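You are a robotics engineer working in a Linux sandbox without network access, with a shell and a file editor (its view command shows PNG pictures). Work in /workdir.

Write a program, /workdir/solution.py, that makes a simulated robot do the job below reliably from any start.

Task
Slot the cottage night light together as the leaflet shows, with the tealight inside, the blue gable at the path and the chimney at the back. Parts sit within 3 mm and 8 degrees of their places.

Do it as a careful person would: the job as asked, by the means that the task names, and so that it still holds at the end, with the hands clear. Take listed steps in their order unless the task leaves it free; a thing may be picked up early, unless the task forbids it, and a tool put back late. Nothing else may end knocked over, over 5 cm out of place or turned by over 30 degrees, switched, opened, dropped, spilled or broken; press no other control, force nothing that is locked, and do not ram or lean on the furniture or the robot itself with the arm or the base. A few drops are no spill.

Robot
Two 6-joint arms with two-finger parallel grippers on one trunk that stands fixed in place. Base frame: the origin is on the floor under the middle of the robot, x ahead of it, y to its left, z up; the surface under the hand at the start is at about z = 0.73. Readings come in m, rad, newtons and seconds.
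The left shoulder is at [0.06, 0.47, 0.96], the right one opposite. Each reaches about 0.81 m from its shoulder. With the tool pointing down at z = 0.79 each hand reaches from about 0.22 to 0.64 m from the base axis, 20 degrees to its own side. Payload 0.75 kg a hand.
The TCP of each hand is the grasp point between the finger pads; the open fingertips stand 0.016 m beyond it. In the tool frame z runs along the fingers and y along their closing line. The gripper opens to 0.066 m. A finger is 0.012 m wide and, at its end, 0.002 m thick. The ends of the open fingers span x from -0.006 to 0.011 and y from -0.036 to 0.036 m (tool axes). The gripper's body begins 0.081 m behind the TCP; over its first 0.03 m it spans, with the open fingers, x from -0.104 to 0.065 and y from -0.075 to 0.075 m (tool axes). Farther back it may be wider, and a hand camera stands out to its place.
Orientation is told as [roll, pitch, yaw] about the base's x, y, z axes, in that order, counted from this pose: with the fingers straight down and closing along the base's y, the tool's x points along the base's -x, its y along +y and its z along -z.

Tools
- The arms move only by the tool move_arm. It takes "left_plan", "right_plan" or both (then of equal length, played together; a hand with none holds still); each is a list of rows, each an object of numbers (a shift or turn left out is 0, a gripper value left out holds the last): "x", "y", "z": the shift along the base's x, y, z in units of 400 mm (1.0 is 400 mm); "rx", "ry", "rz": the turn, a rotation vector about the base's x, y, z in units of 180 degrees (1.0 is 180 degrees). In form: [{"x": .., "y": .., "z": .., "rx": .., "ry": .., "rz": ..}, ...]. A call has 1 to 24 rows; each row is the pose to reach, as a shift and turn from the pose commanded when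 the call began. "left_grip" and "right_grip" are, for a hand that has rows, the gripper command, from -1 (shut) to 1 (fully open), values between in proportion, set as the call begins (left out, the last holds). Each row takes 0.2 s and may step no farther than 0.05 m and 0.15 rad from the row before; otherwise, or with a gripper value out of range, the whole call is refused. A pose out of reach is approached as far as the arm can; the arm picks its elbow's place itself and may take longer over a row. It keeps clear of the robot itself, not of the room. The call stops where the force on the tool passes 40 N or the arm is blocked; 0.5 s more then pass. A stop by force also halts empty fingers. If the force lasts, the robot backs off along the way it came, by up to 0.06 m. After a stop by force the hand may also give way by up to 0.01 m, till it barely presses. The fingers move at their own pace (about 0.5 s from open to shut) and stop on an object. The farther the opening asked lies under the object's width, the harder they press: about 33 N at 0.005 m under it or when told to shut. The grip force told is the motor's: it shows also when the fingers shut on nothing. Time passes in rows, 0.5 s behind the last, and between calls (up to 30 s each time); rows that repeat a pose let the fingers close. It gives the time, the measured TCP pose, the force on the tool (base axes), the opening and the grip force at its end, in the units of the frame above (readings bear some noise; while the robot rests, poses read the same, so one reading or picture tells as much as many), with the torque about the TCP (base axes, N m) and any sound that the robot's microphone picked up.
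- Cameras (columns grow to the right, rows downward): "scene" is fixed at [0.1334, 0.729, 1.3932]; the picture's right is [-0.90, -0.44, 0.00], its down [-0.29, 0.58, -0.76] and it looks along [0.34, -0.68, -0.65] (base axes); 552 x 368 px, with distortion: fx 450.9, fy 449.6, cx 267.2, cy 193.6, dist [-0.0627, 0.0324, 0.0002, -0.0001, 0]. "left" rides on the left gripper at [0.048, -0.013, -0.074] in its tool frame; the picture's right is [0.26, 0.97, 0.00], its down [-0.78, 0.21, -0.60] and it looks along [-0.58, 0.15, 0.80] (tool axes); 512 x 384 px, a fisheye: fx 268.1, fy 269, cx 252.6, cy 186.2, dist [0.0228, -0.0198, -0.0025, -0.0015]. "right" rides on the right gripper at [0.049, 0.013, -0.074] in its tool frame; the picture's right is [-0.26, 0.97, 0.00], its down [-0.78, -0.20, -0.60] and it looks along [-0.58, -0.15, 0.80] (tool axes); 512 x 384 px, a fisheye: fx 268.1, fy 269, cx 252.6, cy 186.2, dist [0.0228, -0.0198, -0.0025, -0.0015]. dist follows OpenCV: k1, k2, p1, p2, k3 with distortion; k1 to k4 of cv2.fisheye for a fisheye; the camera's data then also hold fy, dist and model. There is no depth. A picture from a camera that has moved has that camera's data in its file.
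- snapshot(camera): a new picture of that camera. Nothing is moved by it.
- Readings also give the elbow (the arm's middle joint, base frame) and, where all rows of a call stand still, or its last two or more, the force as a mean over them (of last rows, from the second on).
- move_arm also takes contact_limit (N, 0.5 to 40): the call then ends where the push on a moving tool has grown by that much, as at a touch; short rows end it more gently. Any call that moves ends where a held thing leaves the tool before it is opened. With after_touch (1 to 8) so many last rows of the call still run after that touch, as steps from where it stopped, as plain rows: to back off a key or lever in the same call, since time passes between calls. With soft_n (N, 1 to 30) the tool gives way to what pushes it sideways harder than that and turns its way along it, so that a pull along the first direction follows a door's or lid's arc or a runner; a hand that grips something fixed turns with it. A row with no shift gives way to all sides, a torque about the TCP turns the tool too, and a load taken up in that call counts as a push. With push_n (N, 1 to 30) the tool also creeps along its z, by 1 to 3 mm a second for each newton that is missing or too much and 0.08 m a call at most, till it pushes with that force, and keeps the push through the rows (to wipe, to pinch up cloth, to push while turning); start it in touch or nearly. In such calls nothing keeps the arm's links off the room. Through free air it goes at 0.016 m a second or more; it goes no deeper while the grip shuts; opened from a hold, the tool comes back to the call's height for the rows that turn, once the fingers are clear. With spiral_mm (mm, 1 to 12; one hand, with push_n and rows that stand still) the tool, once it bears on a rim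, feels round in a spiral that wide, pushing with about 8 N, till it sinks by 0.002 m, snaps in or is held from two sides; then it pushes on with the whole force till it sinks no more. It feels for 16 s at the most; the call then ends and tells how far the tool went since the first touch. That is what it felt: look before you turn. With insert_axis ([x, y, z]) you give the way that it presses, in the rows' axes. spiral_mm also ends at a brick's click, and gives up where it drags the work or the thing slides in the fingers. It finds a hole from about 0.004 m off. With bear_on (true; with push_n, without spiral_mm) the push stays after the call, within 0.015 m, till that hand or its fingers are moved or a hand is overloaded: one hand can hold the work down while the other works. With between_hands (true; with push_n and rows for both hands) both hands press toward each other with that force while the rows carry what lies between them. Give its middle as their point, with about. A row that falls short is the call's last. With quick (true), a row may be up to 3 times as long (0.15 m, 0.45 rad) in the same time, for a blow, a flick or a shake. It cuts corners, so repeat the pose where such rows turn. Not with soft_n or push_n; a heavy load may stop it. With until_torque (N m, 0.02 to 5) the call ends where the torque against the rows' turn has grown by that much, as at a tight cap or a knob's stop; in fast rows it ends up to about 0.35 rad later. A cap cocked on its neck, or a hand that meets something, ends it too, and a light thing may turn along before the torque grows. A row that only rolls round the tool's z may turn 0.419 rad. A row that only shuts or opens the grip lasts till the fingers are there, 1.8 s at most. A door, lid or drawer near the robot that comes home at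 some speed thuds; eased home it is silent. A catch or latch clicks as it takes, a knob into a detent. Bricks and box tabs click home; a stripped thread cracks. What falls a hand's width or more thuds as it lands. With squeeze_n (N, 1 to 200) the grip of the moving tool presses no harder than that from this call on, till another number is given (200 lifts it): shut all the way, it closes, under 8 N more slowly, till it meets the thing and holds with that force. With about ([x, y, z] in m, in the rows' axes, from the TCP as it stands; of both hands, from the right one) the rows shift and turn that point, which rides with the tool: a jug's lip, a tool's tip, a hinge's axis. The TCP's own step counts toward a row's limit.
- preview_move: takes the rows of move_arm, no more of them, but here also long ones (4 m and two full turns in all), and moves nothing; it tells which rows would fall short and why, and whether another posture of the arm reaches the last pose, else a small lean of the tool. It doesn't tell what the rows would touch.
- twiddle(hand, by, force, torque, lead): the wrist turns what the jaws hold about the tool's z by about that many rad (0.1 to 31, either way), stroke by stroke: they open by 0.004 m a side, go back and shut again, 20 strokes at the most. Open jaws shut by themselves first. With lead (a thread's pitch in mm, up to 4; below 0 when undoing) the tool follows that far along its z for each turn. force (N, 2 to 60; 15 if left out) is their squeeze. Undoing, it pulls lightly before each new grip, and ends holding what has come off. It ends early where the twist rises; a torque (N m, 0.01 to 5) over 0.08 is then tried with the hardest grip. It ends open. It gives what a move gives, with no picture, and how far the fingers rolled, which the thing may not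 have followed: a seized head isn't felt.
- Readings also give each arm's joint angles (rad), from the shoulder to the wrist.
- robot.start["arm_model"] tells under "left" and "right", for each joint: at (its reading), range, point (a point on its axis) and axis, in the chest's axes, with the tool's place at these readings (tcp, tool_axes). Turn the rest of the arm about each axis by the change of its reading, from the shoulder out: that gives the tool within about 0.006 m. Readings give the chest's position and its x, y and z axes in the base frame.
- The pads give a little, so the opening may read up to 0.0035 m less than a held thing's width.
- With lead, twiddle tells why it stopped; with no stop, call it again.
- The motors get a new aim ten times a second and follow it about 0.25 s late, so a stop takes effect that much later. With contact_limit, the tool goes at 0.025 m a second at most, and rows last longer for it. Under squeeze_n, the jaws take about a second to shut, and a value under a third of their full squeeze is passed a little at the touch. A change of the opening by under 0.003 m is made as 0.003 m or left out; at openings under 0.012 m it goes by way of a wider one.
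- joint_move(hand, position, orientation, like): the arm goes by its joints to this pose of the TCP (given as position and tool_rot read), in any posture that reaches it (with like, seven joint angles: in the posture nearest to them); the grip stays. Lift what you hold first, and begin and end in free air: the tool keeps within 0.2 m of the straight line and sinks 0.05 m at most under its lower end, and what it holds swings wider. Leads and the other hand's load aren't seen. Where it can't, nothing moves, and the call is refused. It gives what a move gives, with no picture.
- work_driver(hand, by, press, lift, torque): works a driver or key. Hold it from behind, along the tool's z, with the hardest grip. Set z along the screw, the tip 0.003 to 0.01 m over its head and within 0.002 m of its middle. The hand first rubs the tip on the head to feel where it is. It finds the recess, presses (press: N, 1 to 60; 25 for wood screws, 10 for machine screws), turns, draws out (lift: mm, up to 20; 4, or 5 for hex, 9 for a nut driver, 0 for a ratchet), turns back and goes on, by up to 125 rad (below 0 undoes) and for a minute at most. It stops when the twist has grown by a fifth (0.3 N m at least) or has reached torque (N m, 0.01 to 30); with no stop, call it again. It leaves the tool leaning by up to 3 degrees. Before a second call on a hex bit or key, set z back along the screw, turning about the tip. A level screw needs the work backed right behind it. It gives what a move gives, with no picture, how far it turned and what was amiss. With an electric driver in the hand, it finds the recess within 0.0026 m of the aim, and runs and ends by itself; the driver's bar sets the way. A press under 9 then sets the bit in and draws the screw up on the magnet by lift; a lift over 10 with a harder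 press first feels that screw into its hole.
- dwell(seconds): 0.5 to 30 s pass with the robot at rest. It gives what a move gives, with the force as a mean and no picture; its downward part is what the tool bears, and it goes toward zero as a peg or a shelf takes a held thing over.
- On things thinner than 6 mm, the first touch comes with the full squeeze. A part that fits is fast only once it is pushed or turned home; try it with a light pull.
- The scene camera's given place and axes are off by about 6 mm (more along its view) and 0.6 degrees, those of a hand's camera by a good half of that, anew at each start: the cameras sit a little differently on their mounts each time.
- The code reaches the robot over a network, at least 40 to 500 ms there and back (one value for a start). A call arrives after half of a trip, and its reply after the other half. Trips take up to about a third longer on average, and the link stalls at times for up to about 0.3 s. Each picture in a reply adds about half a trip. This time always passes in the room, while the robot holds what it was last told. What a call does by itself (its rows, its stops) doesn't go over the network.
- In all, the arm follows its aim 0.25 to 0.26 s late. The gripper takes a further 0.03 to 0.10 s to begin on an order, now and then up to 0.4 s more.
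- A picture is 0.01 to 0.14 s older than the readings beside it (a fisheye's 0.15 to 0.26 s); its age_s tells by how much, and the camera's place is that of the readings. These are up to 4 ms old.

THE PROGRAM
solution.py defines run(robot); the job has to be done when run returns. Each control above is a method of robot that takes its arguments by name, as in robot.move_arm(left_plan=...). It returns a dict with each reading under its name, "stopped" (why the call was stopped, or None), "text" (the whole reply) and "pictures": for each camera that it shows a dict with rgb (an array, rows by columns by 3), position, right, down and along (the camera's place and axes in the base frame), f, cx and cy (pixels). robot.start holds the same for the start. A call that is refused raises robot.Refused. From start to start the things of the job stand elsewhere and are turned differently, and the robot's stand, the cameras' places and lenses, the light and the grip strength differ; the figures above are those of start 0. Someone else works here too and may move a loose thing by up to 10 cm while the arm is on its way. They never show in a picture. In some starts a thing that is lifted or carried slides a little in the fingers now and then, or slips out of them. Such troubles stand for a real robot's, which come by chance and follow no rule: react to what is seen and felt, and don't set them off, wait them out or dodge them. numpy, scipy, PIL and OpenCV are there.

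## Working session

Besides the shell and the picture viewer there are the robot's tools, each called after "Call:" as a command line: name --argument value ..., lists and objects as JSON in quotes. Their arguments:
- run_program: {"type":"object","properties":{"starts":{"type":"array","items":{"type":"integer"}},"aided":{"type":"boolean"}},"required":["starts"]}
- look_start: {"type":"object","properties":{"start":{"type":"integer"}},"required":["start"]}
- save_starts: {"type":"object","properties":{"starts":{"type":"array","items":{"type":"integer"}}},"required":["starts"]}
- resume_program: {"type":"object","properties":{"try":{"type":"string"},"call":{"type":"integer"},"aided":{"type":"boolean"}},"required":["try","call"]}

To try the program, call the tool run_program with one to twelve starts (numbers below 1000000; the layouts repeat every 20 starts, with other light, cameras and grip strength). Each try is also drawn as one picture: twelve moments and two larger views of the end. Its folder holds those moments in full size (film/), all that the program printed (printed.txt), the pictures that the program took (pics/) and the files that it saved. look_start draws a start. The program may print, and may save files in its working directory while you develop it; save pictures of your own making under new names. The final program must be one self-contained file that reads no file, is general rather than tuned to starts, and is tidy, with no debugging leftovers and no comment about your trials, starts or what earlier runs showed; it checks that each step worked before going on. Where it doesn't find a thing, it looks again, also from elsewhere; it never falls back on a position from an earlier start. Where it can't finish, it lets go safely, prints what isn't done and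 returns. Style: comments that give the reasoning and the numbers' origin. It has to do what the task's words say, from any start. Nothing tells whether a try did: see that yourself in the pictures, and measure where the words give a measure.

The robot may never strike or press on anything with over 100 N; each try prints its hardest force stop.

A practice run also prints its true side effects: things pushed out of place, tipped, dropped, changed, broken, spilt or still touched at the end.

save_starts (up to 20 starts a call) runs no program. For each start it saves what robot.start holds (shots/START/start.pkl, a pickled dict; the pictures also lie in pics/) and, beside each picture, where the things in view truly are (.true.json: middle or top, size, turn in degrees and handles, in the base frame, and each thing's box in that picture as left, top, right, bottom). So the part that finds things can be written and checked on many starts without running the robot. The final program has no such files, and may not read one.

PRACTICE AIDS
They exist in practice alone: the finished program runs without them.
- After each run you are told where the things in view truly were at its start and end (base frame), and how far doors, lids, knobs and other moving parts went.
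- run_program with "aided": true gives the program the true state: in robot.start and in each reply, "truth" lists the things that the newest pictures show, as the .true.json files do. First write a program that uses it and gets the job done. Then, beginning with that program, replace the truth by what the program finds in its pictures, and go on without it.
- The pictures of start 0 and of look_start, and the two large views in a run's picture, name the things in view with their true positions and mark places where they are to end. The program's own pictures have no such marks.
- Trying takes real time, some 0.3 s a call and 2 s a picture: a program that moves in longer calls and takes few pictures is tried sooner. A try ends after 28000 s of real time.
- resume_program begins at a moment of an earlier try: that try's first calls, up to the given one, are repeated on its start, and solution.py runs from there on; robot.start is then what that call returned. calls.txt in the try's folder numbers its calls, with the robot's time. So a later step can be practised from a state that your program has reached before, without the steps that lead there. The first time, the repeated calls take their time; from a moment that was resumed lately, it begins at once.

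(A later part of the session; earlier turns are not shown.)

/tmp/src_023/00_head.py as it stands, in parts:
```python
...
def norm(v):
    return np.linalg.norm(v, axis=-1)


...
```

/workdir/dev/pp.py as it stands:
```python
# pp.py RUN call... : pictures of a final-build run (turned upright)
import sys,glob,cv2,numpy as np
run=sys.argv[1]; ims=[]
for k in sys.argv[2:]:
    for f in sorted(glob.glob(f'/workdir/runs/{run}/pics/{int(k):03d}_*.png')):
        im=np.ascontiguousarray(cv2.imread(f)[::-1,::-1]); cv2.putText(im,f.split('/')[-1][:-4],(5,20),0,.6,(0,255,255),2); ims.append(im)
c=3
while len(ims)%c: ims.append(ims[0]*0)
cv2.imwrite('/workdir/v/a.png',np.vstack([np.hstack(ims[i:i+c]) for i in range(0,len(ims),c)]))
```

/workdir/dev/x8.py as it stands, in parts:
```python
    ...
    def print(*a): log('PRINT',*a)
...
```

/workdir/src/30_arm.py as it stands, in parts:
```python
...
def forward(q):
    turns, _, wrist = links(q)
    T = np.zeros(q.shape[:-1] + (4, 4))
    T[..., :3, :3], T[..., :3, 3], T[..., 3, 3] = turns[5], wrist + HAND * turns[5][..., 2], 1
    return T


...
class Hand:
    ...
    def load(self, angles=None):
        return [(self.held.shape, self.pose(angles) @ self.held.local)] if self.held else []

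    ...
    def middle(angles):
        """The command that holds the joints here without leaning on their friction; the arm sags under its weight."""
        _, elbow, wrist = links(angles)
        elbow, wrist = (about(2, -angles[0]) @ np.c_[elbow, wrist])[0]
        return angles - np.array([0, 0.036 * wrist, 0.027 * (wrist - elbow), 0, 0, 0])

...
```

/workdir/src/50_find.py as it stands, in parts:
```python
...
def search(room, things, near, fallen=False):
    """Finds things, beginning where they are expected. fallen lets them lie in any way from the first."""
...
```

Call:
run_program --starts '[54,55,56,57,58,59,60,61,62,63,64,65]' --aided true

```text
start 54: the program ran to its end; ended at 1659 s after 1213 calls; force stops 0; side effects: none; picture: runs/031_start54/film.png
truly, at the start (base frame, m): cottage base middle [0.486, 0.044, 0.738], turned -93.0 degrees; door gable middle [0.486, 0.427, 0.783], turned -89.0 degrees; side wall panel middle [0.419, 0.426, 0.76], turned -89.0 degrees; tabbed tree half middle [0.355, 0.425, 0.769], turned -89.0 degrees; picket fence middle [0.294, 0.424, 0.753], turned -89.0 degrees; window gable middle [0.487, 0.307, 0.783], turned -89.0 degrees; side wall panel middle [0.42, 0.306, 0.76], turned -89.0 degrees; tabbed tree half middle [0.357, 0.305, 0.769], turned -89.0 degrees; picket fence middle [0.296, 0.305, 0.753], turned -89.0 degrees; pointed tree half middle [0.425, -0.329, 0.769], turned -87.0 degrees; pointed tree half middle [0.49, -0.325, 0.769], turned -87.0 degrees; battery tealight middle [0.305, -0.237, 0.762], turned -160.0 degrees; cottage roof middle [0.475, -0.187, 0.778], turned 17.0 degrees; chimney pot middle [0.337, -0.085, 0.743], turned -125.0 degrees; snowman figure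 middle [0.574, -0.392, 0.755], turned 180.0 degrees; wall board middle [0.39, 0.366, 0.736], turned -89.0 degrees
truly, at the end (base frame, m): cottage base middle [0.35, 0.051, 0.738], turned 0.0 degrees; door gable middle [0.35, 0.041, 0.785], turned 0.0 degrees; side wall panel middle [0.314, 0.072, 0.772], turned -90.0 degrees; tabbed tree half middle [0.262, 0.076, 0.771], turned 0.0 degrees; picket fence middle [0.415, -0.014, 0.755], turned 180.0 degrees; window gable middle [0.35, 0.105, 0.785], turned 0.0 degrees; side wall panel middle [0.386, 0.072, 0.772], turned -90.0 degrees; tabbed tree half middle [0.438, 0.076, 0.771], turned -180.0 degrees; picket fence middle [0.285, -0.014, 0.755], turned 180.0 degrees; pointed tree half middle [0.262, 0.077, 0.781], turned 90.0 degrees; pointed tree half middle [0.439, 0.076, 0.781], turned -89.0 degrees; cottage roof middle [0.35, 0.073, 0.826], turned 0.0 degrees; chimney pot middle [0.35, 0.105, 0.864], turned -142.0 degrees; snowman figure middle [0.275, 0.021, 0.762], turned 179.0 degrees; wall board middle [0.389, 0.366, 0.736], turned -89.0 degrees; roof board middle [0.389, -0.256, 0.736], turned -87.0 degrees
the right arm fell short of its goal
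The night light is put together.

start 55: the program ran to its end; ended at 2049 s after 1457 calls; force stops 1, the hardest at 40 N; side effects: none; picture: runs/031_start55/film.png
truly, at the start (base frame, m): cottage base middle [0.494, 0.028, 0.738], turned -92.0 degrees; door gable middle [0.536, 0.365, 0.783], turned -87.0 degrees; side wall panel middle [0.469, 0.361, 0.76], turned -87.0 degrees; tabbed tree half middle [0.405, 0.358, 0.769], turned -87.0 degrees; picket fence middle [0.344, 0.354, 0.753], turned -87.0 degrees; window gable middle [0.542, 0.245, 0.783], turned -87.0 degrees; side wall panel middle [0.475, 0.241, 0.76], turned -87.0 degrees; tabbed tree half middle [0.412, 0.238, 0.769], turned -87.0 degrees; picket fence middle [0.351, 0.235, 0.753], turned -87.0 degrees; pointed tree half middle [0.495, -0.365, 0.769], turned -90.0 degrees; pointed tree half middle [0.56, -0.365, 0.769], turned -90.0 degrees; battery tealight middle [0.362, -0.126, 0.75], turned -79.0 degrees; cottage roof middle [0.472, -0.197, 0.778], turned -59.0 degrees; chimney pot middle [0.341, -0.218, 0.755], turned 104.0 degrees; snowman figure middle [0.529, -0.457, 0.755], turned 78.0 degrees; roof board middle [0.465, -0.29, 0.736], turned -90.0 degrees
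truly, at the end (base frame, m): cottage base middle [0.353, 0.049, 0.738], turned -1.0 degrees; door gable middle [0.353, 0.039, 0.785], turned -1.0 degrees; side wall panel middle [0.318, 0.072, 0.772], turned -91.0 degrees; tabbed tree half middle [0.266, 0.075, 0.771], turned -1.0 degrees; picket fence middle [0.417, -0.018, 0.755], turned 179.0 degrees; window gable middle [0.355, 0.103, 0.785], turned -1.0 degrees; side wall panel middle [0.39, 0.07, 0.772], turned -91.0 degrees; tabbed tree half middle [0.442, 0.072, 0.771], turned 179.0 degrees; picket fence middle [0.287, -0.015, 0.755], turned 179.0 degrees; pointed tree half middle [0.266, 0.075, 0.781], turned 89.0 degrees; pointed tree half middle [0.442, 0.073, 0.781], turned -91.0 degrees; cottage roof middle [0.354, 0.071, 0.826], turned -1.0 degrees; chimney pot middle [0.355, 0.103, 0.864], turned -141.0 degrees; snowman figure middle [0.278, 0.02, 0.762], turned 92.0 degrees; wall board middle [0.441, 0.3, 0.736], turned -87.0 degrees; roof board middle [0.465, -0.29, 0.736], turned -90.0 degrees
the right arm was stopped: stopped in row 2 (right hand): the force on the tool passed its limit at 40 N (the readings are from after the stop); the commanded pose is now the measured one
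The night light is put together.

start 56: the program ran to its end; ended at 1792 s after 1370 calls; force stops 0; side effects: none; picture: runs/031_start56/film.png
truly, at the start (base frame, m): cottage base middle [0.493, 0.033, 0.738], turned -91.0 degrees; door gable middle [0.555, 0.429, 0.783], turned -84.0 degrees; side wall panel middle [0.489, 0.422, 0.76], turned -84.0 degrees; tabbed tree half middle [0.426, 0.415, 0.769], turned -84.0 degrees; picket fence middle [0.365, 0.408, 0.753], turned -84.0 degrees; window gable middle [0.569, 0.31, 0.783], turned -84.0 degrees; side wall panel middle [0.502, 0.302, 0.76], turned -84.0 degrees; tabbed tree half middle [0.439, 0.295, 0.769], turned -84.0 degrees; picket fence middle [0.378, 0.288, 0.753], turned -84.0 degrees; pointed tree half middle [0.481, -0.329, 0.769], turned -98.0 degrees; pointed tree half middle [0.545, -0.338, 0.769], turned -98.0 degrees; battery tealight middle [0.358, -0.067, 0.75], turned 123.0 degrees; cottage roof middle [0.528, -0.214, 0.778], turned -98.0 degrees; chimney pot middle [0.533, -0.128, 0.743], turned -129.0 degrees; snowman figure middle [0.291, -0.072, 0.755], turned -153.0 degrees; wall board middle [0.466, 0.359, 0.736], turned -84.0 degrees
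truly, at the end (base frame, m): cottage base middle [0.337, 0.054, 0.738], turned -4.0 degrees; door gable middle [0.337, 0.045, 0.785], turned -4.0 degrees; side wall panel middle [0.303, 0.079, 0.772], turned -94.0 degrees; tabbed tree half middle [0.252, 0.086, 0.771], turned -4.0 degrees; picket fence middle [0.397, -0.015, 0.755], turned 176.0 degrees; window gable middle [0.341, 0.108, 0.785], turned 176.0 degrees; side wall panel middle [0.375, 0.073, 0.772], turned -94.0 degrees; tabbed tree half middle [0.427, 0.073, 0.771], turned 176.0 degrees; picket fence middle [0.268, -0.006, 0.755], turned 176.0 degrees; pointed tree half middle [0.251, 0.086, 0.781], turned -94.0 degrees; pointed tree half middle [0.427, 0.073, 0.781], turned -94.0 degrees; cottage roof middle [0.339, 0.078, 0.826], turned -4.0 degrees; chimney pot middle [0.342, 0.11, 0.865], turned -117.0 degrees; snowman figure middle [0.261, 0.03, 0.762], turned -22.0 degrees; wall board middle [0.465, 0.359, 0.736], turned -84.0 degrees; roof board middle [0.46, -0.25, 0.736], turned -99.0 degrees
the fingers met something on their way to the base
The night light is put together.

start 57: the program ran to its end; ended at 1956 s after 1396 calls; force stops 0; side effects: none; picture: runs/031_start57/film.png
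truly, at the start (base frame, m): cottage base middle [0.406, -0.021, 0.738], turned 102.0 degrees; door gable middle [0.468, 0.331, 0.783], turned -88.0 degrees; side wall panel middle [0.402, 0.328, 0.76], turned -88.0 degrees; tabbed tree half middle [0.338, 0.326, 0.769], turned -88.0 degrees; picket fence middle [0.277, 0.324, 0.753], turned -88.0 degrees; window gable middle [0.473, 0.211, 0.783], turned -88.0 degrees; side wall panel middle [0.406, 0.209, 0.76], turned -88.0 degrees; tabbed tree half middle [0.343, 0.206, 0.769], turned -88.0 degrees; picket fence middle [0.281, 0.204, 0.753], turned -88.0 degrees; pointed tree half middle [0.407, -0.438, 0.769], turned -89.0 degrees; pointed tree half middle [0.472, -0.437, 0.769], turned -89.0 degrees; battery tealight middle [0.275, -0.31, 0.762], turned 110.0 degrees; cottage roof middle [0.459, -0.268, 0.772], turned 81.0 degrees; chimney pot middle [0.323, -0.447, 0.755], turned -27.0 degrees; snowman figure middle [0.333, -0.197, 0.755], turned -88.0 degrees; wall board middle [0.374, 0.267, 0.736], turned -88.0 degrees
truly, at the end (base frame, m): cottage base middle [0.34, 0.051, 0.738], turned 1.0 degrees; door gable middle [0.341, 0.041, 0.785], turned 1.0 degrees; side wall panel middle [0.304, 0.073, 0.772], turned -89.0 degrees; tabbed tree half middle [0.252, 0.075, 0.771], turned 1.0 degrees; picket fence middle [0.407, -0.013, 0.755], turned -179.0 degrees; window gable middle [0.339, 0.105, 0.785], turned 1.0 degrees; side wall panel middle [0.376, 0.074, 0.772], turned -89.0 degrees; tabbed tree half middle [0.428, 0.078, 0.771], turned -179.0 degrees; picket fence middle [0.277, -0.015, 0.755], turned -179.0 degrees; pointed tree half middle [0.252, 0.075, 0.781], turned 91.0 degrees;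 pointed tree half middle [0.428, 0.078, 0.781], turned 91.0 degrees; cottage roof middle [0.34, 0.074, 0.826], turned 1.0 degrees; chimney pot middle [0.339, 0.105, 0.864], turned -101.0 degrees; snowman figure middle [0.266, 0.02, 0.762], turned 62.0 degrees; roof board middle [0.375, -0.364, 0.736], turned -89.0 degrees; wall board middle [0.374, 0.267, 0.736], turned -88.0 degrees
The night light is put together.

start 58: the program ran to its end; ended at 1541 s after 1203 calls; force stops 0; side effects: none; picture: runs/031_start58/film.png
truly, at the start (base frame, m): cottage base middle [0.461, 0.015, 0.738], turned -156.0 degrees; door gable middle [0.54, 0.371, 0.783], turned -91.0 degrees; side wall panel middle [0.473, 0.372, 0.76], turned -91.0 degrees; tabbed tree half middle [0.409, 0.374, 0.769], turned -91.0 degrees; picket fence middle [0.348, 0.376, 0.753], turned -91.0 degrees; window gable middle [0.537, 0.251, 0.783], turned -91.0 degrees; side wall panel middle [0.47, 0.253, 0.76], turned -91.0 degrees; tabbed tree half middle [0.406, 0.254, 0.769], turned -91.0 degrees; picket fence middle [0.345, 0.256, 0.753], turned -91.0 degrees; pointed tree half middle [0.511, -0.361, 0.769], turned -90.0 degrees; pointed tree half middle [0.576, -0.361, 0.769], turned -90.0 degrees; battery tealight middle [0.39, -0.195, 0.762], turned -90.0 degrees; cottage roof middle [0.418, -0.298, 0.778], turned -160.0 degrees; snowman figure middle [0.411, -0.509, 0.755], turned -43.0 degrees; roof board middle [0.481, -0.287, 0.736], turned -90.0 degrees; wall board middle [0.441, 0.313, 0.736], turned -91.0 degrees
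truly, at the end (base frame, m): cottage base middle [0.343, 0.046, 0.738], turned -2.0 degrees; door gable middle [0.342, 0.036, 0.785], turned -2.0 degrees; side wall panel middle [0.308, 0.069, 0.772], turned -92.0 degrees; tabbed tree half middle [0.256, 0.074, 0.771], turned -2.0 degrees; picket fence middle [0.406, -0.021, 0.755], turned 178.0 degrees; window gable middle [0.344, 0.1, 0.785], turned -2.0 degrees; side wall panel middle [0.38, 0.067, 0.772], turned -92.0 degrees; tabbed tree half middle [0.432, 0.068, 0.771], turned 178.0 degrees; picket fence middle [0.276, -0.017, 0.755], turned 178.0 degrees; pointed tree half middle [0.256, 0.074, 0.781], turned -92.0 degrees; pointed tree half middle [0.432, 0.069, 0.781], turned -92.0 degrees; cottage roof middle [0.343, 0.069, 0.826], turned -2.0 degrees; chimney pot middle [0.345, 0.101, 0.864], turned 164.0 degrees; snowman figure middle [0.267, 0.019, 0.762], turned 153.0 degrees; wall board middle [0.441, 0.313, 0.736], turned -91.0 degrees; roof board middle [0.481, -0.287, 0.736], turned -90.0 degrees
The night light is put together.

start 59: the program ran to its end; ended at 2178 s after 1319 calls; force stops 0; side effects: none; picture: runs/031_start59/film.png
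truly, at the start (base frame, m): cottage base middle [0.477, 0.09, 0.738], turned -91.0 degrees; door gable middle [0.506, 0.42, 0.783], turned -94.0 degrees; side wall panel middle [0.44, 0.425, 0.76], turned -94.0 degrees; tabbed tree half middle [0.376, 0.429, 0.769], turned -94.0 degrees; picket fence middle [0.315, 0.433, 0.753], turned -94.0 degrees; window gable middle [0.498, 0.3, 0.783], turned -94.0 degrees; side wall panel middle [0.431, 0.305, 0.76], turned -94.0 degrees; tabbed tree half middle [0.368, 0.309, 0.769], turned -94.0 degrees; picket fence middle [0.307, 0.314, 0.753], turned -94.0 degrees; pointed tree half middle [0.445, -0.315, 0.769], turned -90.0 degrees; pointed tree half middle [0.51, -0.315, 0.769], turned -90.0 degrees; battery tealight middle [0.406, -0.175, 0.762], turned 28.0 degrees; cottage roof middle [0.512, -0.143, 0.772], turned 102.0 degrees; chimney pot middle [0.459, -0.399, 0.743], turned -135.0 degrees; snowman figure middle [0.49, -0.479, 0.755], turned 2.0 degrees; wall board middle [0.406, 0.367, 0.736], turned -94.0 degrees
truly, at the end (base frame, m): cottage base middle [0.342, 0.048, 0.738], turned -2.0 degrees; door gable middle [0.342, 0.038, 0.785], turned -2.0 degrees; side wall panel middle [0.307, 0.071, 0.772], turned -92.0 degrees; tabbed tree half middle [0.255, 0.075, 0.771], turned -2.0 degrees; picket fence middle [0.406, -0.019, 0.755], turned 178.0 degrees; window gable middle [0.344, 0.102, 0.785], turned -2.0 degrees; side wall panel middle [0.379, 0.069, 0.772], turned -92.0 degrees; tabbed tree half middle [0.431, 0.07, 0.771], turned 178.0 degrees; picket fence middle [0.276, -0.016, 0.755], turned 179.0 degrees; pointed tree half middle [0.254, 0.075, 0.781], turned 88.0 degrees; pointed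 tree half middle [0.431, 0.07, 0.781], turned -92.0 degrees; cottage roof middle [0.343, 0.07, 0.826], turned -2.0 degrees; chimney pot middle [0.344, 0.102, 0.864], turned -164.0 degrees; snowman figure middle [0.267, 0.02, 0.762], turned -150.0 degrees; wall board middle [0.406, 0.367, 0.736], turned -94.0 degrees; roof board middle [0.413, -0.241, 0.736], turned -91.0 degrees
The night light is put together.

start 60: the program ran to its end; ended at 1705 s after 1239 calls; force stops 0; side effects: none; picture: runs/031_start60/film.png
truly, at the start (base frame, m): cottage base middle [0.483, -0.01, 0.738], turned -95.0 degrees; door gable middle [0.476, 0.388, 0.783], turned -78.0 degrees; side wall panel middle [0.41, 0.374, 0.76], turned -78.0 degrees; tabbed tree half middle [0.348, 0.36, 0.769], turned -78.0 degrees; picket fence middle [0.288, 0.348, 0.753], turned -78.0 degrees; window gable middle [0.501, 0.27, 0.783], turned -78.0 degrees; side wall panel middle [0.435, 0.256, 0.76], turned -78.0 degrees; tabbed tree half middle [0.373, 0.243, 0.769], turned -78.0 degrees; picket fence middle [0.313, 0.23, 0.753], turned -78.0 degrees; pointed tree half middle [0.443, -0.36, 0.769], turned -91.0 degrees; pointed tree half middle [0.508, -0.361, 0.769], turned -91.0 degrees; battery tealight middle [0.464, -0.259, 0.762], turned -98.0 degrees; cottage roof middle [0.583, -0.396, 0.772], turned -73.0 degrees; chimney pot middle [0.596, -0.224, 0.743], turned 88.0 degrees; snowman figure middle [0.432, -0.471, 0.755], turned -146.0 degrees; roof board middle [0.415, -0.284, 0.736], turned -91.0 degrees
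truly, at the end (base frame, m): cottage base middle [0.339, 0.049, 0.738], turned -1.0 degrees; door gable middle [0.338, 0.039, 0.785], turned 0.0 degrees; side wall panel middle [0.303, 0.072, 0.772], turned -91.0 degrees; tabbed tree half middle [0.251, 0.075, 0.771], turned -1.0 degrees; picket fence middle [0.403, -0.016, 0.755], turned 179.0 degrees; window gable middle [0.339, 0.104, 0.785], turned -1.0 degrees; side wall panel middle [0.375, 0.071, 0.772], turned -91.0 degrees; tabbed tree half middle [0.427, 0.074, 0.771], turned 179.0 degrees; picket fence middle [0.273, -0.015, 0.755], turned 179.0 degrees; pointed tree half middle [0.252, 0.076, 0.781], turned 89.0 degrees; pointed tree half middle [0.427, 0.074, 0.781], turned -91.0 degrees; cottage roof middle [0.339, 0.072, 0.826], turned -1.0 degrees; chimney pot middle [0.339, 0.104, 0.864], turned 165.0 degrees; snowman figure middle [0.264, 0.021, 0.762], turned 49.0 degrees; wall board middle [0.393, 0.309, 0.736], turned -78.0 degrees; roof board middle [0.414, -0.284, 0.736], turned -91.0 degrees
the fingers met something on their way to the base
The night light is put together.

start 61: the program ran to its end; ended at 2347 s after 1404 calls; force stops 0; side effects: none; picture: runs/031_start61/film.png
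truly, at the start (base frame, m): cottage base middle [0.491, 0.024, 0.738], turned -91.0 degrees; door gable middle [0.554, 0.367, 0.783], turned -90.0 degrees; side wall panel middle [0.487, 0.368, 0.76], turned -90.0 degrees; tabbed tree half middle [0.424, 0.368, 0.769], turned -90.0 degrees; picket fence middle [0.362, 0.368, 0.753], turned -90.0 degrees; window gable middle [0.554, 0.247, 0.783], turned -90.0 degrees; side wall panel middle [0.487, 0.248, 0.76], turned -90.0 degrees; tabbed tree half middle [0.423, 0.248, 0.769], turned -90.0 degrees; picket fence middle [0.362, 0.248, 0.753], turned -90.0 degrees; pointed tree half middle [0.474, -0.351, 0.769], turned -89.0 degrees; pointed tree half middle [0.539, -0.35, 0.769], turned -89.0 degrees; battery tealight middle [0.403, -0.161, 0.762], turned -107.0 degrees; cottage roof middle [0.516, -0.187, 0.772], turned 84.0 degrees; chimney pot middle [0.321, -0.267, 0.755], turned 133.0 degrees; snowman figure middle [0.459, -0.501, 0.755], turned 132.0 degrees; wall board middle [0.457, 0.308, 0.736], turned -90.0 degrees
truly, at the end (base frame, m): cottage base middle [0.34, 0.045, 0.738], turned 0.0 degrees; door gable middle [0.34, 0.035, 0.785], turned 0.0 degrees; side wall panel middle [0.305, 0.067, 0.772], turned -91.0 degrees; tabbed tree half middle [0.253, 0.071, 0.771], turned -1.0 degrees; picket fence middle [0.405, -0.021, 0.755], turned 180.0 degrees; window gable middle [0.341, 0.099, 0.785], turned -1.0 degrees; side wall panel middle [0.377, 0.067, 0.772], turned -90.0 degrees; tabbed tree half middle [0.429, 0.069, 0.771], turned 180.0 degrees; picket fence middle [0.275, -0.02, 0.755], turned 180.0 degrees; pointed tree half middle [0.253, 0.07, 0.781], turned -91.0 degrees; pointed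 tree half middle [0.429, 0.07, 0.781], turned -90.0 degrees; cottage roof middle [0.34, 0.067, 0.826], turned 0.0 degrees; chimney pot middle [0.341, 0.099, 0.864], turned 20.0 degrees; snowman figure middle [0.265, 0.016, 0.762], turned -34.0 degrees; wall board middle [0.457, 0.308, 0.736], turned -90.0 degrees; roof board middle [0.442, -0.277, 0.736], turned -89.0 degrees
The night light is put together.

start 62: the program ran to its end; ended at 2045 s after 1459 calls; force stops 0; side effects: none; picture: runs/031_start62/film.png
truly, at the start (base frame, m): cottage base middle [0.464, -0.017, 0.738], turned -68.0 degrees; door gable middle [0.564, 0.386, 0.783], turned -85.0 degrees; side wall panel middle [0.498, 0.38, 0.76], turned -85.0 degrees; tabbed tree half middle [0.434, 0.375, 0.769], turned -85.0 degrees; picket fence middle [0.373, 0.37, 0.753], turned -85.0 degrees; window gable middle [0.574, 0.266, 0.783], turned -85.0 degrees; side wall panel middle [0.508, 0.26, 0.76], turned -85.0 degrees; tabbed tree half middle [0.444, 0.255, 0.769], turned -85.0 degrees; picket fence middle [0.383, 0.25, 0.753], turned -85.0 degrees; pointed tree half middle [0.469, -0.397, 0.769], turned -80.0 degrees; pointed tree half middle [0.533, -0.386, 0.769], turned -80.0 degrees; battery tealight middle [0.316, -0.272, 0.762], turned 110.0 degrees; cottage roof middle [0.623, -0.376, 0.772], turned 51.0 degrees; chimney pot middle [0.432, -0.474, 0.739], turned -1.0 degrees; snowman figure middle [0.371, -0.415, 0.759], turned -80.0 degrees; roof board middle [0.427, -0.329, 0.736], turned -80.0 degrees
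truly, at the end (base frame, m): cottage base middle [0.349, 0.047, 0.738], turned 1.0 degrees; door gable middle [0.349, 0.037, 0.785], turned 0.0 degrees; side wall panel middle [0.313, 0.069, 0.772], turned -89.0 degrees; tabbed tree half middle [0.261, 0.071, 0.771], turned 1.0 degrees; picket fence middle [0.415, -0.017, 0.755], turned -179.0 degrees; window gable middle [0.348, 0.101, 0.785], turned 0.0 degrees; side wall panel middle [0.385, 0.069, 0.772], turned -89.0 degrees; tabbed tree half middle [0.437, 0.073, 0.771], turned -179.0 degrees; picket fence middle [0.285, -0.018, 0.755], turned -179.0 degrees; pointed tree half middle [0.261, 0.071, 0.781], turned -90.0 degrees; pointed tree half middle [0.436, 0.073, 0.782], turned -89.0 degrees; cottage roof middle [0.349, 0.07, 0.826], turned 1.0 degrees; chimney pot middle [0.348, 0.103, 0.864], turned -157.0 degrees; snowman figure middle [0.275, 0.016, 0.762], turned 103.0 degrees; roof board middle [0.426, -0.328, 0.736], turned -80.0 degrees; wall board middle [0.472, 0.318, 0.736], turned -85.0 degrees
The night light is put together.

start 63: the program ran to its end; ended at 1720 s after 1273 calls; force stops 0; side effects: none; picture: runs/031_start63/film.png
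truly, at the start (base frame, m): cottage base middle [0.481, -0.007, 0.738], turned -91.0 degrees; door gable middle [0.482, 0.316, 0.783], turned -92.0 degrees; side wall panel middle [0.415, 0.319, 0.76], turned -92.0 degrees; tabbed tree half middle [0.351, 0.321, 0.769], turned -92.0 degrees; picket fence middle [0.29, 0.324, 0.753], turned -92.0 degrees; window gable middle [0.477, 0.196, 0.783], turned -92.0 degrees; side wall panel middle [0.41, 0.199, 0.76], turned -92.0 degrees; tabbed tree half middle [0.346, 0.201, 0.769], turned -92.0 degrees; picket fence middle [0.285, 0.204, 0.753], turned -92.0 degrees; pointed tree half middle [0.405, -0.405, 0.769], turned -94.0 degrees; pointed tree half middle [0.47, -0.409, 0.769], turned -94.0 degrees; battery tealight middle [0.32, -0.281, 0.762], turned -21.0 degrees; cottage roof middle [0.427, -0.264, 0.778], turned 12.0 degrees; chimney pot middle [0.309, -0.486, 0.743], turned 54.0 degrees; snowman figure middle [0.399, -0.476, 0.755], turned 84.0 degrees; wall board middle [0.382, 0.26, 0.736], turned -92.0 degrees
truly, at the end (base frame, m): cottage base middle [0.343, 0.047, 0.738], turned -1.0 degrees; door gable middle [0.343, 0.037, 0.785], turned -1.0 degrees; side wall panel middle [0.307, 0.07, 0.772], turned -91.0 degrees; tabbed tree half middle [0.255, 0.074, 0.771], turned -1.0 degrees; picket fence middle [0.406, -0.02, 0.755], turned 179.0 degrees; window gable middle [0.344, 0.101, 0.785], turned -1.0 degrees; side wall panel middle [0.38, 0.068, 0.772], turned -91.0 degrees; tabbed tree half middle [0.432, 0.07, 0.771], turned 179.0 degrees; picket fence middle [0.277, -0.017, 0.755], turned 179.0 degrees; pointed tree half middle [0.256, 0.074, 0.781], turned 89.0 degrees; pointed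 tree half middle [0.432, 0.071, 0.781], turned 88.0 degrees; cottage roof middle [0.343, 0.07, 0.826], turned -1.0 degrees; chimney pot middle [0.344, 0.102, 0.864], turned -35.0 degrees; snowman figure middle [0.268, 0.019, 0.762], turned -126.0 degrees; roof board middle [0.379, -0.328, 0.736], turned -94.0 degrees; wall board middle [0.382, 0.26, 0.736], turned -92.0 degrees
The night light is put together.

start 64: the program ran to its end; ended at 2333 s after 1314 calls; force stops 0; side effects: none; picture: runs/031_start64/film.png
truly, at the start (base frame, m): cottage base middle [0.415, 0.079, 0.738], turned -79.0 degrees; door gable middle [0.518, 0.417, 0.783], turned -88.0 degrees; side wall panel middle [0.451, 0.415, 0.76], turned -88.0 degrees; tabbed tree half middle [0.387, 0.414, 0.769], turned -88.0 degrees; picket fence middle [0.326, 0.412, 0.753], turned -88.0 degrees; window gable middle [0.521, 0.297, 0.783], turned -88.0 degrees; side wall panel middle [0.454, 0.295, 0.76], turned -88.0 degrees; tabbed tree half middle [0.391, 0.294, 0.769], turned -88.0 degrees; picket fence middle [0.329, 0.292, 0.753], turned -88.0 degrees; pointed tree half middle [0.424, -0.3, 0.769], turned -95.0 degrees; pointed tree half middle [0.489, -0.306, 0.769], turned -95.0 degrees; battery tealight middle [0.303, -0.116, 0.762], turned -14.0 degrees; cottage roof middle [0.465, -0.183, 0.778], turned -95.0 degrees; chimney pot middle [0.444, -0.387, 0.743], turned -58.0 degrees; snowman figure middle [0.639, -0.17, 0.755], turned -108.0 degrees; roof board middle [0.401, -0.223, 0.736], turned -95.0 degrees
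truly, at the end (base frame, m): cottage base middle [0.346, 0.049, 0.738], turned -1.0 degrees; door gable middle [0.346, 0.039, 0.785], turned -1.0 degrees; side wall panel middle [0.311, 0.072, 0.772], turned -91.0 degrees; tabbed tree half middle [0.259, 0.076, 0.771], turned -1.0 degrees; picket fence middle [0.411, -0.016, 0.755], turned 179.0 degrees; window gable middle [0.347, 0.103, 0.785], turned -1.0 degrees; side wall panel middle [0.383, 0.071, 0.772], turned -91.0 degrees; tabbed tree half middle [0.435, 0.073, 0.771], turned 179.0 degrees; picket fence middle [0.28, -0.015, 0.755], turned 179.0 degrees; pointed tree half middle [0.259, 0.076, 0.781], turned 89.0 degrees; pointed tree half middle [0.435, 0.074, 0.781], turned -91.0 degrees; cottage roof middle [0.347, 0.072, 0.826], turned -1.0 degrees; chimney pot middle [0.347, 0.103, 0.864], turned -101.0 degrees; snowman figure middle [0.271, 0.021, 0.762], turned -152.0 degrees; wall board middle [0.422, 0.354, 0.736], turned -88.0 degrees; roof board middle [0.401, -0.223, 0.736], turned -95.0 degrees
The night light is put together.

start 65: the program ran to its end; ended at 1667 s after 1286 calls; force stops 0; side effects: none; picture: runs/031_start65/film.png
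truly, at the start (base frame, m): cottage base middle [0.423, 0.029, 0.738], turned -90.0 degrees; door gable middle [0.473, 0.377, 0.783], turned -88.0 degrees; side wall panel middle [0.407, 0.375, 0.76], turned -88.0 degrees; tabbed tree half middle [0.343, 0.372, 0.769], turned -88.0 degrees; picket fence middle [0.282, 0.369, 0.753], turned -88.0 degrees; window gable middle [0.478, 0.258, 0.783], turned -88.0 degrees; side wall panel middle [0.412, 0.255, 0.76], turned -88.0 degrees; tabbed tree half middle [0.348, 0.252, 0.769], turned -88.0 degrees; picket fence middle [0.287, 0.25, 0.753], turned -88.0 degrees; pointed tree half middle [0.399, -0.35, 0.769], turned -88.0 degrees; pointed tree half middle [0.464, -0.347, 0.769], turned -88.0 degrees; battery tealight middle [0.293, -0.209, 0.762], turned -88.0 degrees; cottage roof middle [0.44, -0.185, 0.778], turned -2.0 degrees; chimney pot middle [0.416, -0.278, 0.755], turned -140.0 degrees; snowman figure middle [0.482, -0.462, 0.755], turned -128.0 degrees; roof board middle [0.366, -0.276, 0.736], turned -88.0 degrees
truly, at the end (base frame, m): cottage base middle [0.341, 0.051, 0.738], turned 1.0 degrees; door gable middle [0.342, 0.041, 0.785], turned 1.0 degrees; side wall panel middle [0.305, 0.072, 0.772], turned -89.0 degrees; tabbed tree half middle [0.253, 0.074, 0.771], turned 1.0 degrees; picket fence middle [0.408, -0.013, 0.755], turned -179.0 degrees; window gable middle [0.34, 0.105, 0.785], turned 1.0 degrees; side wall panel middle [0.377, 0.074, 0.772], turned -89.0 degrees; tabbed tree half middle [0.429, 0.078, 0.771], turned -179.0 degrees; picket fence middle [0.277, -0.015, 0.755], turned -179.0 degrees; pointed tree half middle [0.253, 0.075, 0.781], turned 91.0 degrees;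 pointed tree half middle [0.429, 0.078, 0.782], turned 91.0 degrees; cottage roof middle [0.341, 0.074, 0.826], turned 1.0 degrees; chimney pot middle [0.34, 0.106, 0.864], turned -7.0 degrees; snowman figure middle [0.267, 0.02, 0.762], turned 67.0 degrees; wall board middle [0.379, 0.313, 0.736], turned -88.0 degrees; roof board middle [0.366, -0.276, 0.736], turned -88.0 degrees
The night light is put together.
```

```bash
cd /workdir; for s in 54 55 56 60; do k=$(grep -m1 FAILED runs/031_start$s/log.txt | sed 's/^\[//; s/\].*//'); echo "== $s $k"; grep -vE 'hints|fit[0-9]|MARK' runs/031_start$s/log.txt | awk -F'[][]' -v k=$k '$2>=k-32 && $2<=k' | sed 's/  */ /g; s/\[ /[/g; s/ \]/]/g' | cut -c1-130 | tail -7; done; for s in $(seq 54 65); do grep INSPECTED runs/031_start$s/log.txt | tail -1 | cut -d' ' -f3- | tr -d 'a-z'; done; cat dev/rc.py
```

```text
== 54 733
[726] settle 1 calls [-0.5 0.3 -4.] -> [0.6 -0.5 -1. -0.1 -0.2 0.] p0.3
[726] < come_down 0.8s
[728] grip 0.0 -> 3.2 moved [0.1 0.1 -0.1]
[729] > slot_in left tabbed tree half
[733] < slot_in TROUBLE the right arm fell short of its goal
[733] FAILED tabbed tree half the right arm fell short of its goal
[733] > slot_in left tabbed tree half
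== 55 181
[162] settle 7 calls [1.1 1.9 -2.8] -> [0.4 -0.2 -0.1 -0.2 0.1 0.] p-0.7
[170] settle 8 calls [0.4 -0.2 -7.] -> [0.4 -0.2 -0.2 -0.2 -0. -0.2] p-0.0
[170] < come_down 0.6s
[172] grip 0.0 -> 12.6 moved [-0.2 -0.2 -0.4]
[180] STOPPED stopped in row 2 (right hand): the force on the tool passed its limit at 40 N (the readings are from after the stop)
[181] < drag_base TROUBLE the right arm was stopped: stopped in row 2 (right hand): the force on the tool passed its limit at 40 N
[181] FAILED tealight the right arm was stopped: stopped in row 2 (right hand): the force on the tool passed its limit at 40 N (th
== 56 158
[150] > come_down right base lean 0
[155] grip 15.3 -> 14.4 moved [0.6 1.3 0.1]
[157] settle 1 calls [-1.8 0.7 -4.9] -> [0.8 -1.1 -3.6 0.4 -0.2 0.1] p7.1
[157] settle 0 calls [0.8 -1.1 -11.] -> [0.8 -1.1 -11. 0.4 -0.2 0.1] p7.1
[158] < come_down TROUBLE the fingers met something on their way to the base
[158] < drag_base TROUBLE the fingers met something on their way to the base
[158] FAILED tealight the fingers met something on their way to the base
== 60 100
[84] > come_down right base lean 8
[88] grip 15.3 -> 15.4 moved [0. -0.1 -0.3]
[95] settle 6 calls [-1.3 0.1 -6.] -> [0.1 -0. 1.2 -0. -0.2 -0.1] p-2.2
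[99] settle 4 calls [0.1 -0. -5.4] -> [-1.8 -1.1 -5.2 -0.2 0.4 -0.1] p5.2
[100] < come_down TROUBLE the fingers met something on their way to the base
[100] < drag_base TROUBLE the fingers met something on their way to the base
[100] FAILED tealight the fingers met something on their way to the base
0.6 0.6 0.4 0.6 0.6 0.3 0.6 0.3 0.8 0.7 1.0 0.6 0.5 0.6
0.7 0.1 0.7 0.4 0.4 0.5 0.6 0.5 0.3 0.3 1.0 0.3 0.8 0.7
0.7 0.4 0.6 0.3 0.8 1.9 1.7 0.3 0.1 0.4 0.4 0.4 0.5 0.5
0.4 1.1 0.9 1.0 1.6 0.8 1.3 0.8 1.2 1.0 0.9 0.6 1.0 0.4
0.3 0.3 0.5 0.3 0.3 0.8 0.6 0.2 0.5 0.3 1.0 0.6 0.5 0.6
0.9 0.3 0.5 1.1 0.3 0.3 0.5 0.6 0.3 0.9 0.6 0.4 0.6 0.5
0.9 0.5 0.6 0.3 0.5 0.7 0.7 0.4 0.4 1.0 0.8 0.6 0.5 0.6
0.7 0.5 0.7 0.2 0.5 0.2 0.8 0.4 0.6 0.5 1.1 0.8 0.7 0.6
0.9 0.6 0.5 0.2 0.1 1.2 1.4 0.7 0.3 0.6 1.0 0.3 0.3 0.4
0.6 0.3 0.6 0.2 0.3 1.0 0.7 0.2 0.6 0.3 0.6 0.6 0.6 0.4
0.7 0.3 1.0 0.3 0.2 0.3 0.8 0.5 0.3 0.4 0.6 0.5 0.6 0.7
0.4 0.4 0.3 0.4 0.7 0.8 0.7 0.4 0.5 0.9 1.1 0.3 0.6 0.4
"""rc.py run a b : readings of calls a..b"""
import sys,pickle,glob,numpy as np
R=pickle.load(open(sorted(glob.glob('/workdir/runs/%s*'%sys.argv[1]))[0]+'/rec.pkl','rb')); np.set_printoptions(linewidth=200,suppress=True,precision=1)
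for k in range(int(sys.argv[2]),min(int(sys.argv[3]),len(R['calls']))+1):
    n,kw,o=R['calls'][k-1]
    if n=='snapshot': print(k,'snap',kw['camera']); continue
    h='left' if 'left_plan' in kw or kw.get('hand')=='left' else 'right'
    print(k,h[0],len(kw.get(h+'_plan',[])),np.array(o[h+'_position'])*1e3,np.array(o[h+'_tool_rot'])*57.3,'F',np.array(o[h+'_contact_force']),'T',np.array(o[h+'_wrist_torque'])*100,'o %.1f g %.1f'%(o[h+'_opening']*1e3,o[h+'_grasp_force']),kw.get(h+'_grip',''),o['stopped'] or '')
```

```bash
cd /workdir; python dev/pp.py 028_start51 $(ls runs/028_start51/pics/*.png | sed 's/.*\///; s/_.*//' | sort -n | tail -3)
```

```text
(no output)
```

View /workdir/v/a.png

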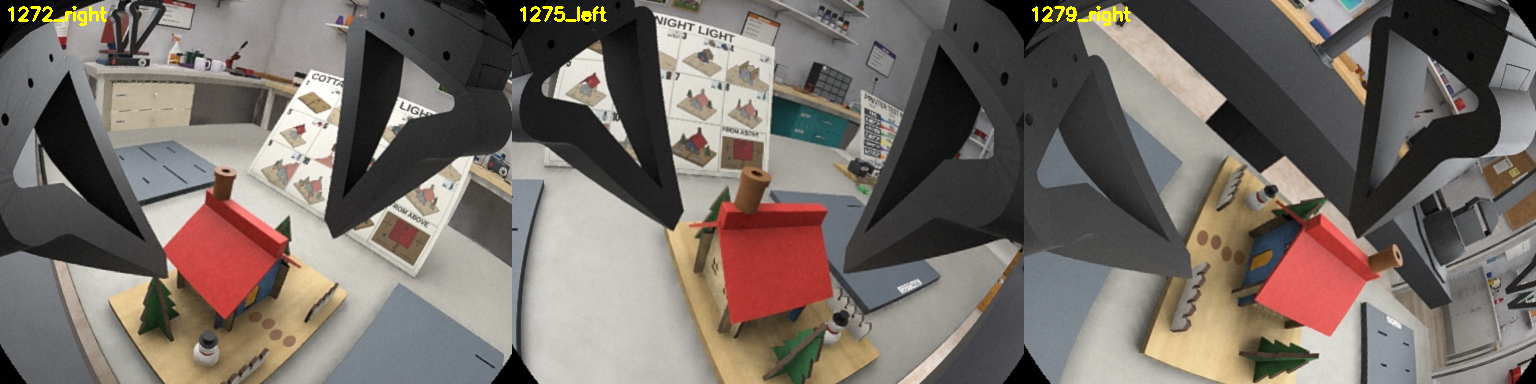

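```bash
cd /workdir/dev; export OMP_NUM_THREADS=1 OPENBLAS_NUM_THREADS=1; python rc.py 031_start55 172 181 | cut -c1-150; echo; python rc.py 031_start56 152 158| cut -c1-150; echo; python rc.py 031_start54 730 734| cut -c1-150; python - <<'E'
import pickle
R=pickle.load(open('/workdir/runs/031_start54/rec.pkl','rb'))
for k in (731,732,733):
    n,kw,o=R['calls'][k-1]; print(k,n,[l for l in o['text'].split('\n') if ':' not in l[:32] or 'short' in l or 'joint angles' in l])
E
cat mv.py
```

```text
172 r 4 [414.5 -31.9 759. ] [ -0.2  -1.8 -93.2] F [-4.4 -6.6  0.4] T [ 18. -14.   1.] o 12.6 g 22.0 -1.0 
173 r 24 [378.7 -88.1 759.9] [  0.8  -2.  -69.7] F [-7.1 -8.2  5.8] T [-29.  15. -42.] o 13.5 g 22.2  
174 r 24 [484.9 -73.8 759.7] [ 2.3 -3.3 -4.7] F [-12.3 -11.7   2.7] T [ 19.  -9. -29.] o 15.0 g 22.4  
175 r 16 [429.  -30.9 758.7] [ 1.8 -3.7 -4.4] F [14.3 12.5 -3.2] T [-26.  -2. -12.] o 12.6 g 22.0  
176 r 2 [418.5 -23.1 758.4] [ 1.8 -3.7 -3. ] F [13.2 12.  -3.8] T [-20.  -5. -10.] o 12.6 g 22.3  
177 r 2 [406.4 -13.4 758.7] [ 2.4 -3.1 -0.8] F [ 6.9  8.2 -3.7] T [-13.   5.  -4.] o 12.6 g 22.4  
178 r 2 [405.6 -13.4 758.8] [ 2.3 -3.1 -0.8] F [-2.  -3.5 -2.3] T [ 20. -14.  -5.] o 12.6 g 22.2  
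179 r 2 [405.9 -13.5 760.9] [ 2.1 -2.9 -0.8] F [-8.4 -9.5 -1. ] T [  9. -18.  -4.] o 12.6 g 21.9  
180 r 4 [406.9 -12.9 762.3] [ 2.3 -3.  -0.7] F [ 4.9  6.1 -0.1] T [-18.  15.  -3.] o 16.5 g 0.0 -0.5272727272727273 stopped in row 2 (right hand): the
181 r 0 [406.8 -13.1 762.3] [ 2.2 -3.  -0.7] F [ 1.9  3.1 -0.7] T [-16.   9.   0.] o 16.5 g 0.0  

152 r 4 [423.  -40.6 776.6] [ -1.5  -2.3 -89.6] F [-1.2 -1.3  0.7] T [19. -7. -3.] o 65.9 g 0.1 1.0 
153 r 2 [424.1 -39.  782.3] [ -1.5  -2.3 -89.6] F [-10.5 -12.2   1.2] T [17. -9.  0.] o 65.9 g 0.1  
154 snap right
155 r 4 [425.4 -38.4 782.1] [ -1.1  -2.1 -89.6] F [-2.1 -3.   1. ] T [11. -7.  0.] o 14.4 g 0.0 -0.5363636363636364 
156 r 2 [423.  -39.7 769.3] [ -1.6  -2.2 -90. ] F [1.3 2.7 3.7] T [-24.   6.   7.] o 14.4 g 0.1  
157 r 1 [420.5 -37.9 768. ] [ -1.8  -2.1 -89.9] F [ 5.8  6.  -0.2] T [-10.   1.   2.] o 14.4 g 0.0  
158 r 6 [421.4 -37.9 785.1] [ -2.1  -2.4 -89.9] F [ 2.8  2.8 -6. ] T [ 19. -14.   1.] o 14.4 g 0.1  

730 l 24 [470.2 143.3 847.1] [   3.9    3.5 -151.6] F [-9.4  7.3  0.2] T [-15. -12.   3.] o 3.2 g 24.9  
731 l 8 [435.5  71.8 835.1] [ -1.5   2.4 178.5] F [-10.2  10.8   0.1] T [-24. -13.   5.] o 3.2 g 24.6  
732 r 10 [372.3 -32.1 857.1] [  6.5 -20.1  75.9] F [-7.6 -8.4  1.1] T [ 10. -25.  -2.] o 65.6 g 0.1  
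733 r 0 [372.3 -32.5 857. ] [  6.4 -19.9  76. ] F [2.6 1.6 0.5] T [-10.  25.   4.] o 65.6 g 0.1  
734 l 2 [436.9  72.4 833.9] [ -1.8   2.6 178.5] F [-1.4  1.9  2.8] T [-3.  1.  2.] o 3.2 g 25.1  
731 move_arm ['left_joint angles: [0.833, 0.812, 0.0, 1.061, -0.051, 1.258, -2.321]', 'right_joint angles: [1.251, 0.138, 0.0, 2.007, -0.188, 0.565, -0.073]', "left joints allow a turn about the tool's z of: [0.698, -5.236]"]
732 move_arm ['left_joint angles: [0.833, 0.813, 0.0, 1.056, -0.051, 1.26, -2.321]', 'right_joint angles: [0.857, 0.588, 0.0, 1.443, 0.339, 0.874, -0.675]', 'right hand out of reach, approached as far as the arm can: row 6 (row 6: the arm would meet the other arm; short by 0.01 m and 0.017 rad)', "right joints allow a turn about the tool's z of: [0.0, -2.269]"]
733 joint_move ['left_joint angles: [0.833, 0.813, 0.0, 1.056, -0.051, 1.26, -2.321]', 'right_joint angles: [0.857, 0.588, 0.0, 1.442, 0.333, 0.878, -0.674]']
"""mv.py run a b : commands and angles"""
from dv import *
r=Rec(sys.argv[1]); np.set_printoptions(precision=0)
for name,k,a,c0,cs,b,o,opt,bias in r.R['moves']:
    if int(sys.argv[2])<=k<=int(sys.argv[3]):
        print(k,name[0],len(cs),'pos',forward(b)[:3,3]*1e3,'cmd-q',(cs[-1]-b)*1e3,'bend %.1f/%.1f'%((b[2]-.1961)/DEG,(cs[-1][2]-.1961)/DEG),'R %.0f'%(norm(links(b)[2])*1e3))
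```

```bash
cd /workdir/dev; export OMP_NUM_THREADS=1 OPENBLAS_NUM_THREADS=1; python mv.py 031_start56 141 158 | cut -c1-120; cat > t2.py <<'E'
from dv import *
import collections,re
D=[]; why=collections.Counter(); big=[]
for run in sorted(glob.glob('/workdir/runs/031_*')):
    R=pickle.load(open(run+'/rec.pkl','rb'))
    for name,k,a,c0,cs,b,o,opt,_ in R['moves']:
        if len(cs)==2 and np.allclose(cs[0],Hand.middle(a)) and np.allclose(cs[0],cs[1]):
            d=(forward(b)-forward(a))[:3,3]*1e3; D.append(d)
            if norm(d)>4: big.append((run[-2:],k,name[0],d.round(0).tolist()))
    for k,(n,kw,o) in enumerate(R['calls']):
        m=re.search(r'out of reach.*?\(row \d+: ([^;)]*)',o['text']) if isinstance(o,dict) else None
        if m: why[m[1]]+=1; print(run[-2:],k+1,m[1],re.findall(r'short by [\d.]+ m',o['text'])[-1:])
        if n=='joint_move' and k>6: why['take_over']+=1
D=np.array(D); print(len(D),np.percentile(norm(D),[50,90,99,100]),D.mean(0),big,why)
E
python t2.py | cut -c1-600
```

```text
141 r 1 pos [ 239.  324. -191.] cmd-q [-2. -4.  0. -3. -2. -4.] bend 94.1/94.1 R 413
142 r 1 pos [ 238.  323. -195.] cmd-q [ 1. -5.  1. -1. -6. -4.] bend 94.2/94.2 R 413
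143 r 1 pos [ 238.  323. -197.] cmd-q [-2. -2.  1. -1. -5. -3.] bend 94.2/94.2 R 412
144 r 1 pos [ 238.  323. -200.] cmd-q [-3. -3.  2. -1. -9. -2.] bend 94.1/94.2 R 413
145 r 1 pos [ 238.  323. -200.] cmd-q [ -2.   5.   4.  -1. -19.  -0.] bend 94.1/94.3 R 413
146 r 1 pos [ 239.  324. -200.] cmd-q [ -2.   8.   5.  -3. -16.   7.] bend 94.1/94.4 R 413
147 r 2 pos [ 239.  324. -200.] cmd-q [  0. -15.  -5.   0.   1.  -1.] bend 94.1/93.8 R 413
148 r 4 pos [ 239.  324. -200.] cmd-q [  1. -15.  -5.   0.   1.  -1.] bend 94.1/93.8 R 413
149 r 9 pos [ 240.  326. -151.] cmd-q [  0. -28.  -5.  -2.  -4.   2.] bend 92.9/92.6 R 418
151 r 19 pos [ 363.  429. -184.] cmd-q [ -3. -12.   4.   8. -16.   3.] bend 38.6/38.8 R 572
152 r 4 pos [ 363.  429. -183.] cmd-q [ -3. -10.  -0.   4. -11.   4.] bend 38.5/38.5 R 572
153 r 2 pos [ 364.  431. -178.] cmd-q [ -0. -21.  14.  -0. -21.  -0.] bend 37.3/38.1 R 574
155 r 4 pos [ 365.  432. -178.] cmd-q [ -0. -21.  13.   3. -13.  -1.] bend 37.3/38.1 R 574
156 r 2 pos [ 363.  430. -191.] cmd-q [  1. -17.  20.   8. -20.  -1.] bend 38.2/39.3 R 573
157 r 1 pos [ 361.  432. -192.] cmd-q [ -1. -36.  34.   8. -29.  -6.] bend 38.3/40.2 R 572
158 r 6 pos [ 361.  432. -175.] cmd-q [  1. -46.   6.   1. -14.  -1.] bend 36.7/37.1 R 575
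54 732 the arm would meet the other arm ['short by 0.01 m']
59 1122 the arm would meet the robot's body ['short by 0.003 m']
2146 [0.41 1.36 3.77 6.66] [-0.03 -0.    0.18] [('55', 333, 'r', [-0.0, 1.0, 4.0]), ('55', 372, 'r', [-0.0, 2.0, 5.0]), ('55', 708, 'r', [-0.0, 0.0, -4.0]), ('56', 153, 'r', [1.0, 2.0, 6.0]), ('57', 559, 'r', [0.0, 1.0, 5.0]), ('57', 1208, 'l', [1.0, -1.0, 5.0]), ('57', 1306, 'l', [-1.0, 1.0, -4.0]), ('59', 1155, 'r', [3.0, 3.0, 5.0]), ('61', 301, 'l', [2.0, -1.0, 6.0]), ('61', 621, 'r', [1.0, 2.0, 4.0]), ('61', 1135, 'r', [1.0, 1.0, 4.0]), ('62', 1107, 'r', [2.0, 2.0, 5.0]), ('62', 1344, 'l', [1.0, -2.0, 5.0]), ('62', 1376, 'l', [-1.0, 1.0, -4.0]), ('63', 587, 'r', [1.0, 1.0, 4.0]), ('64', 14
```

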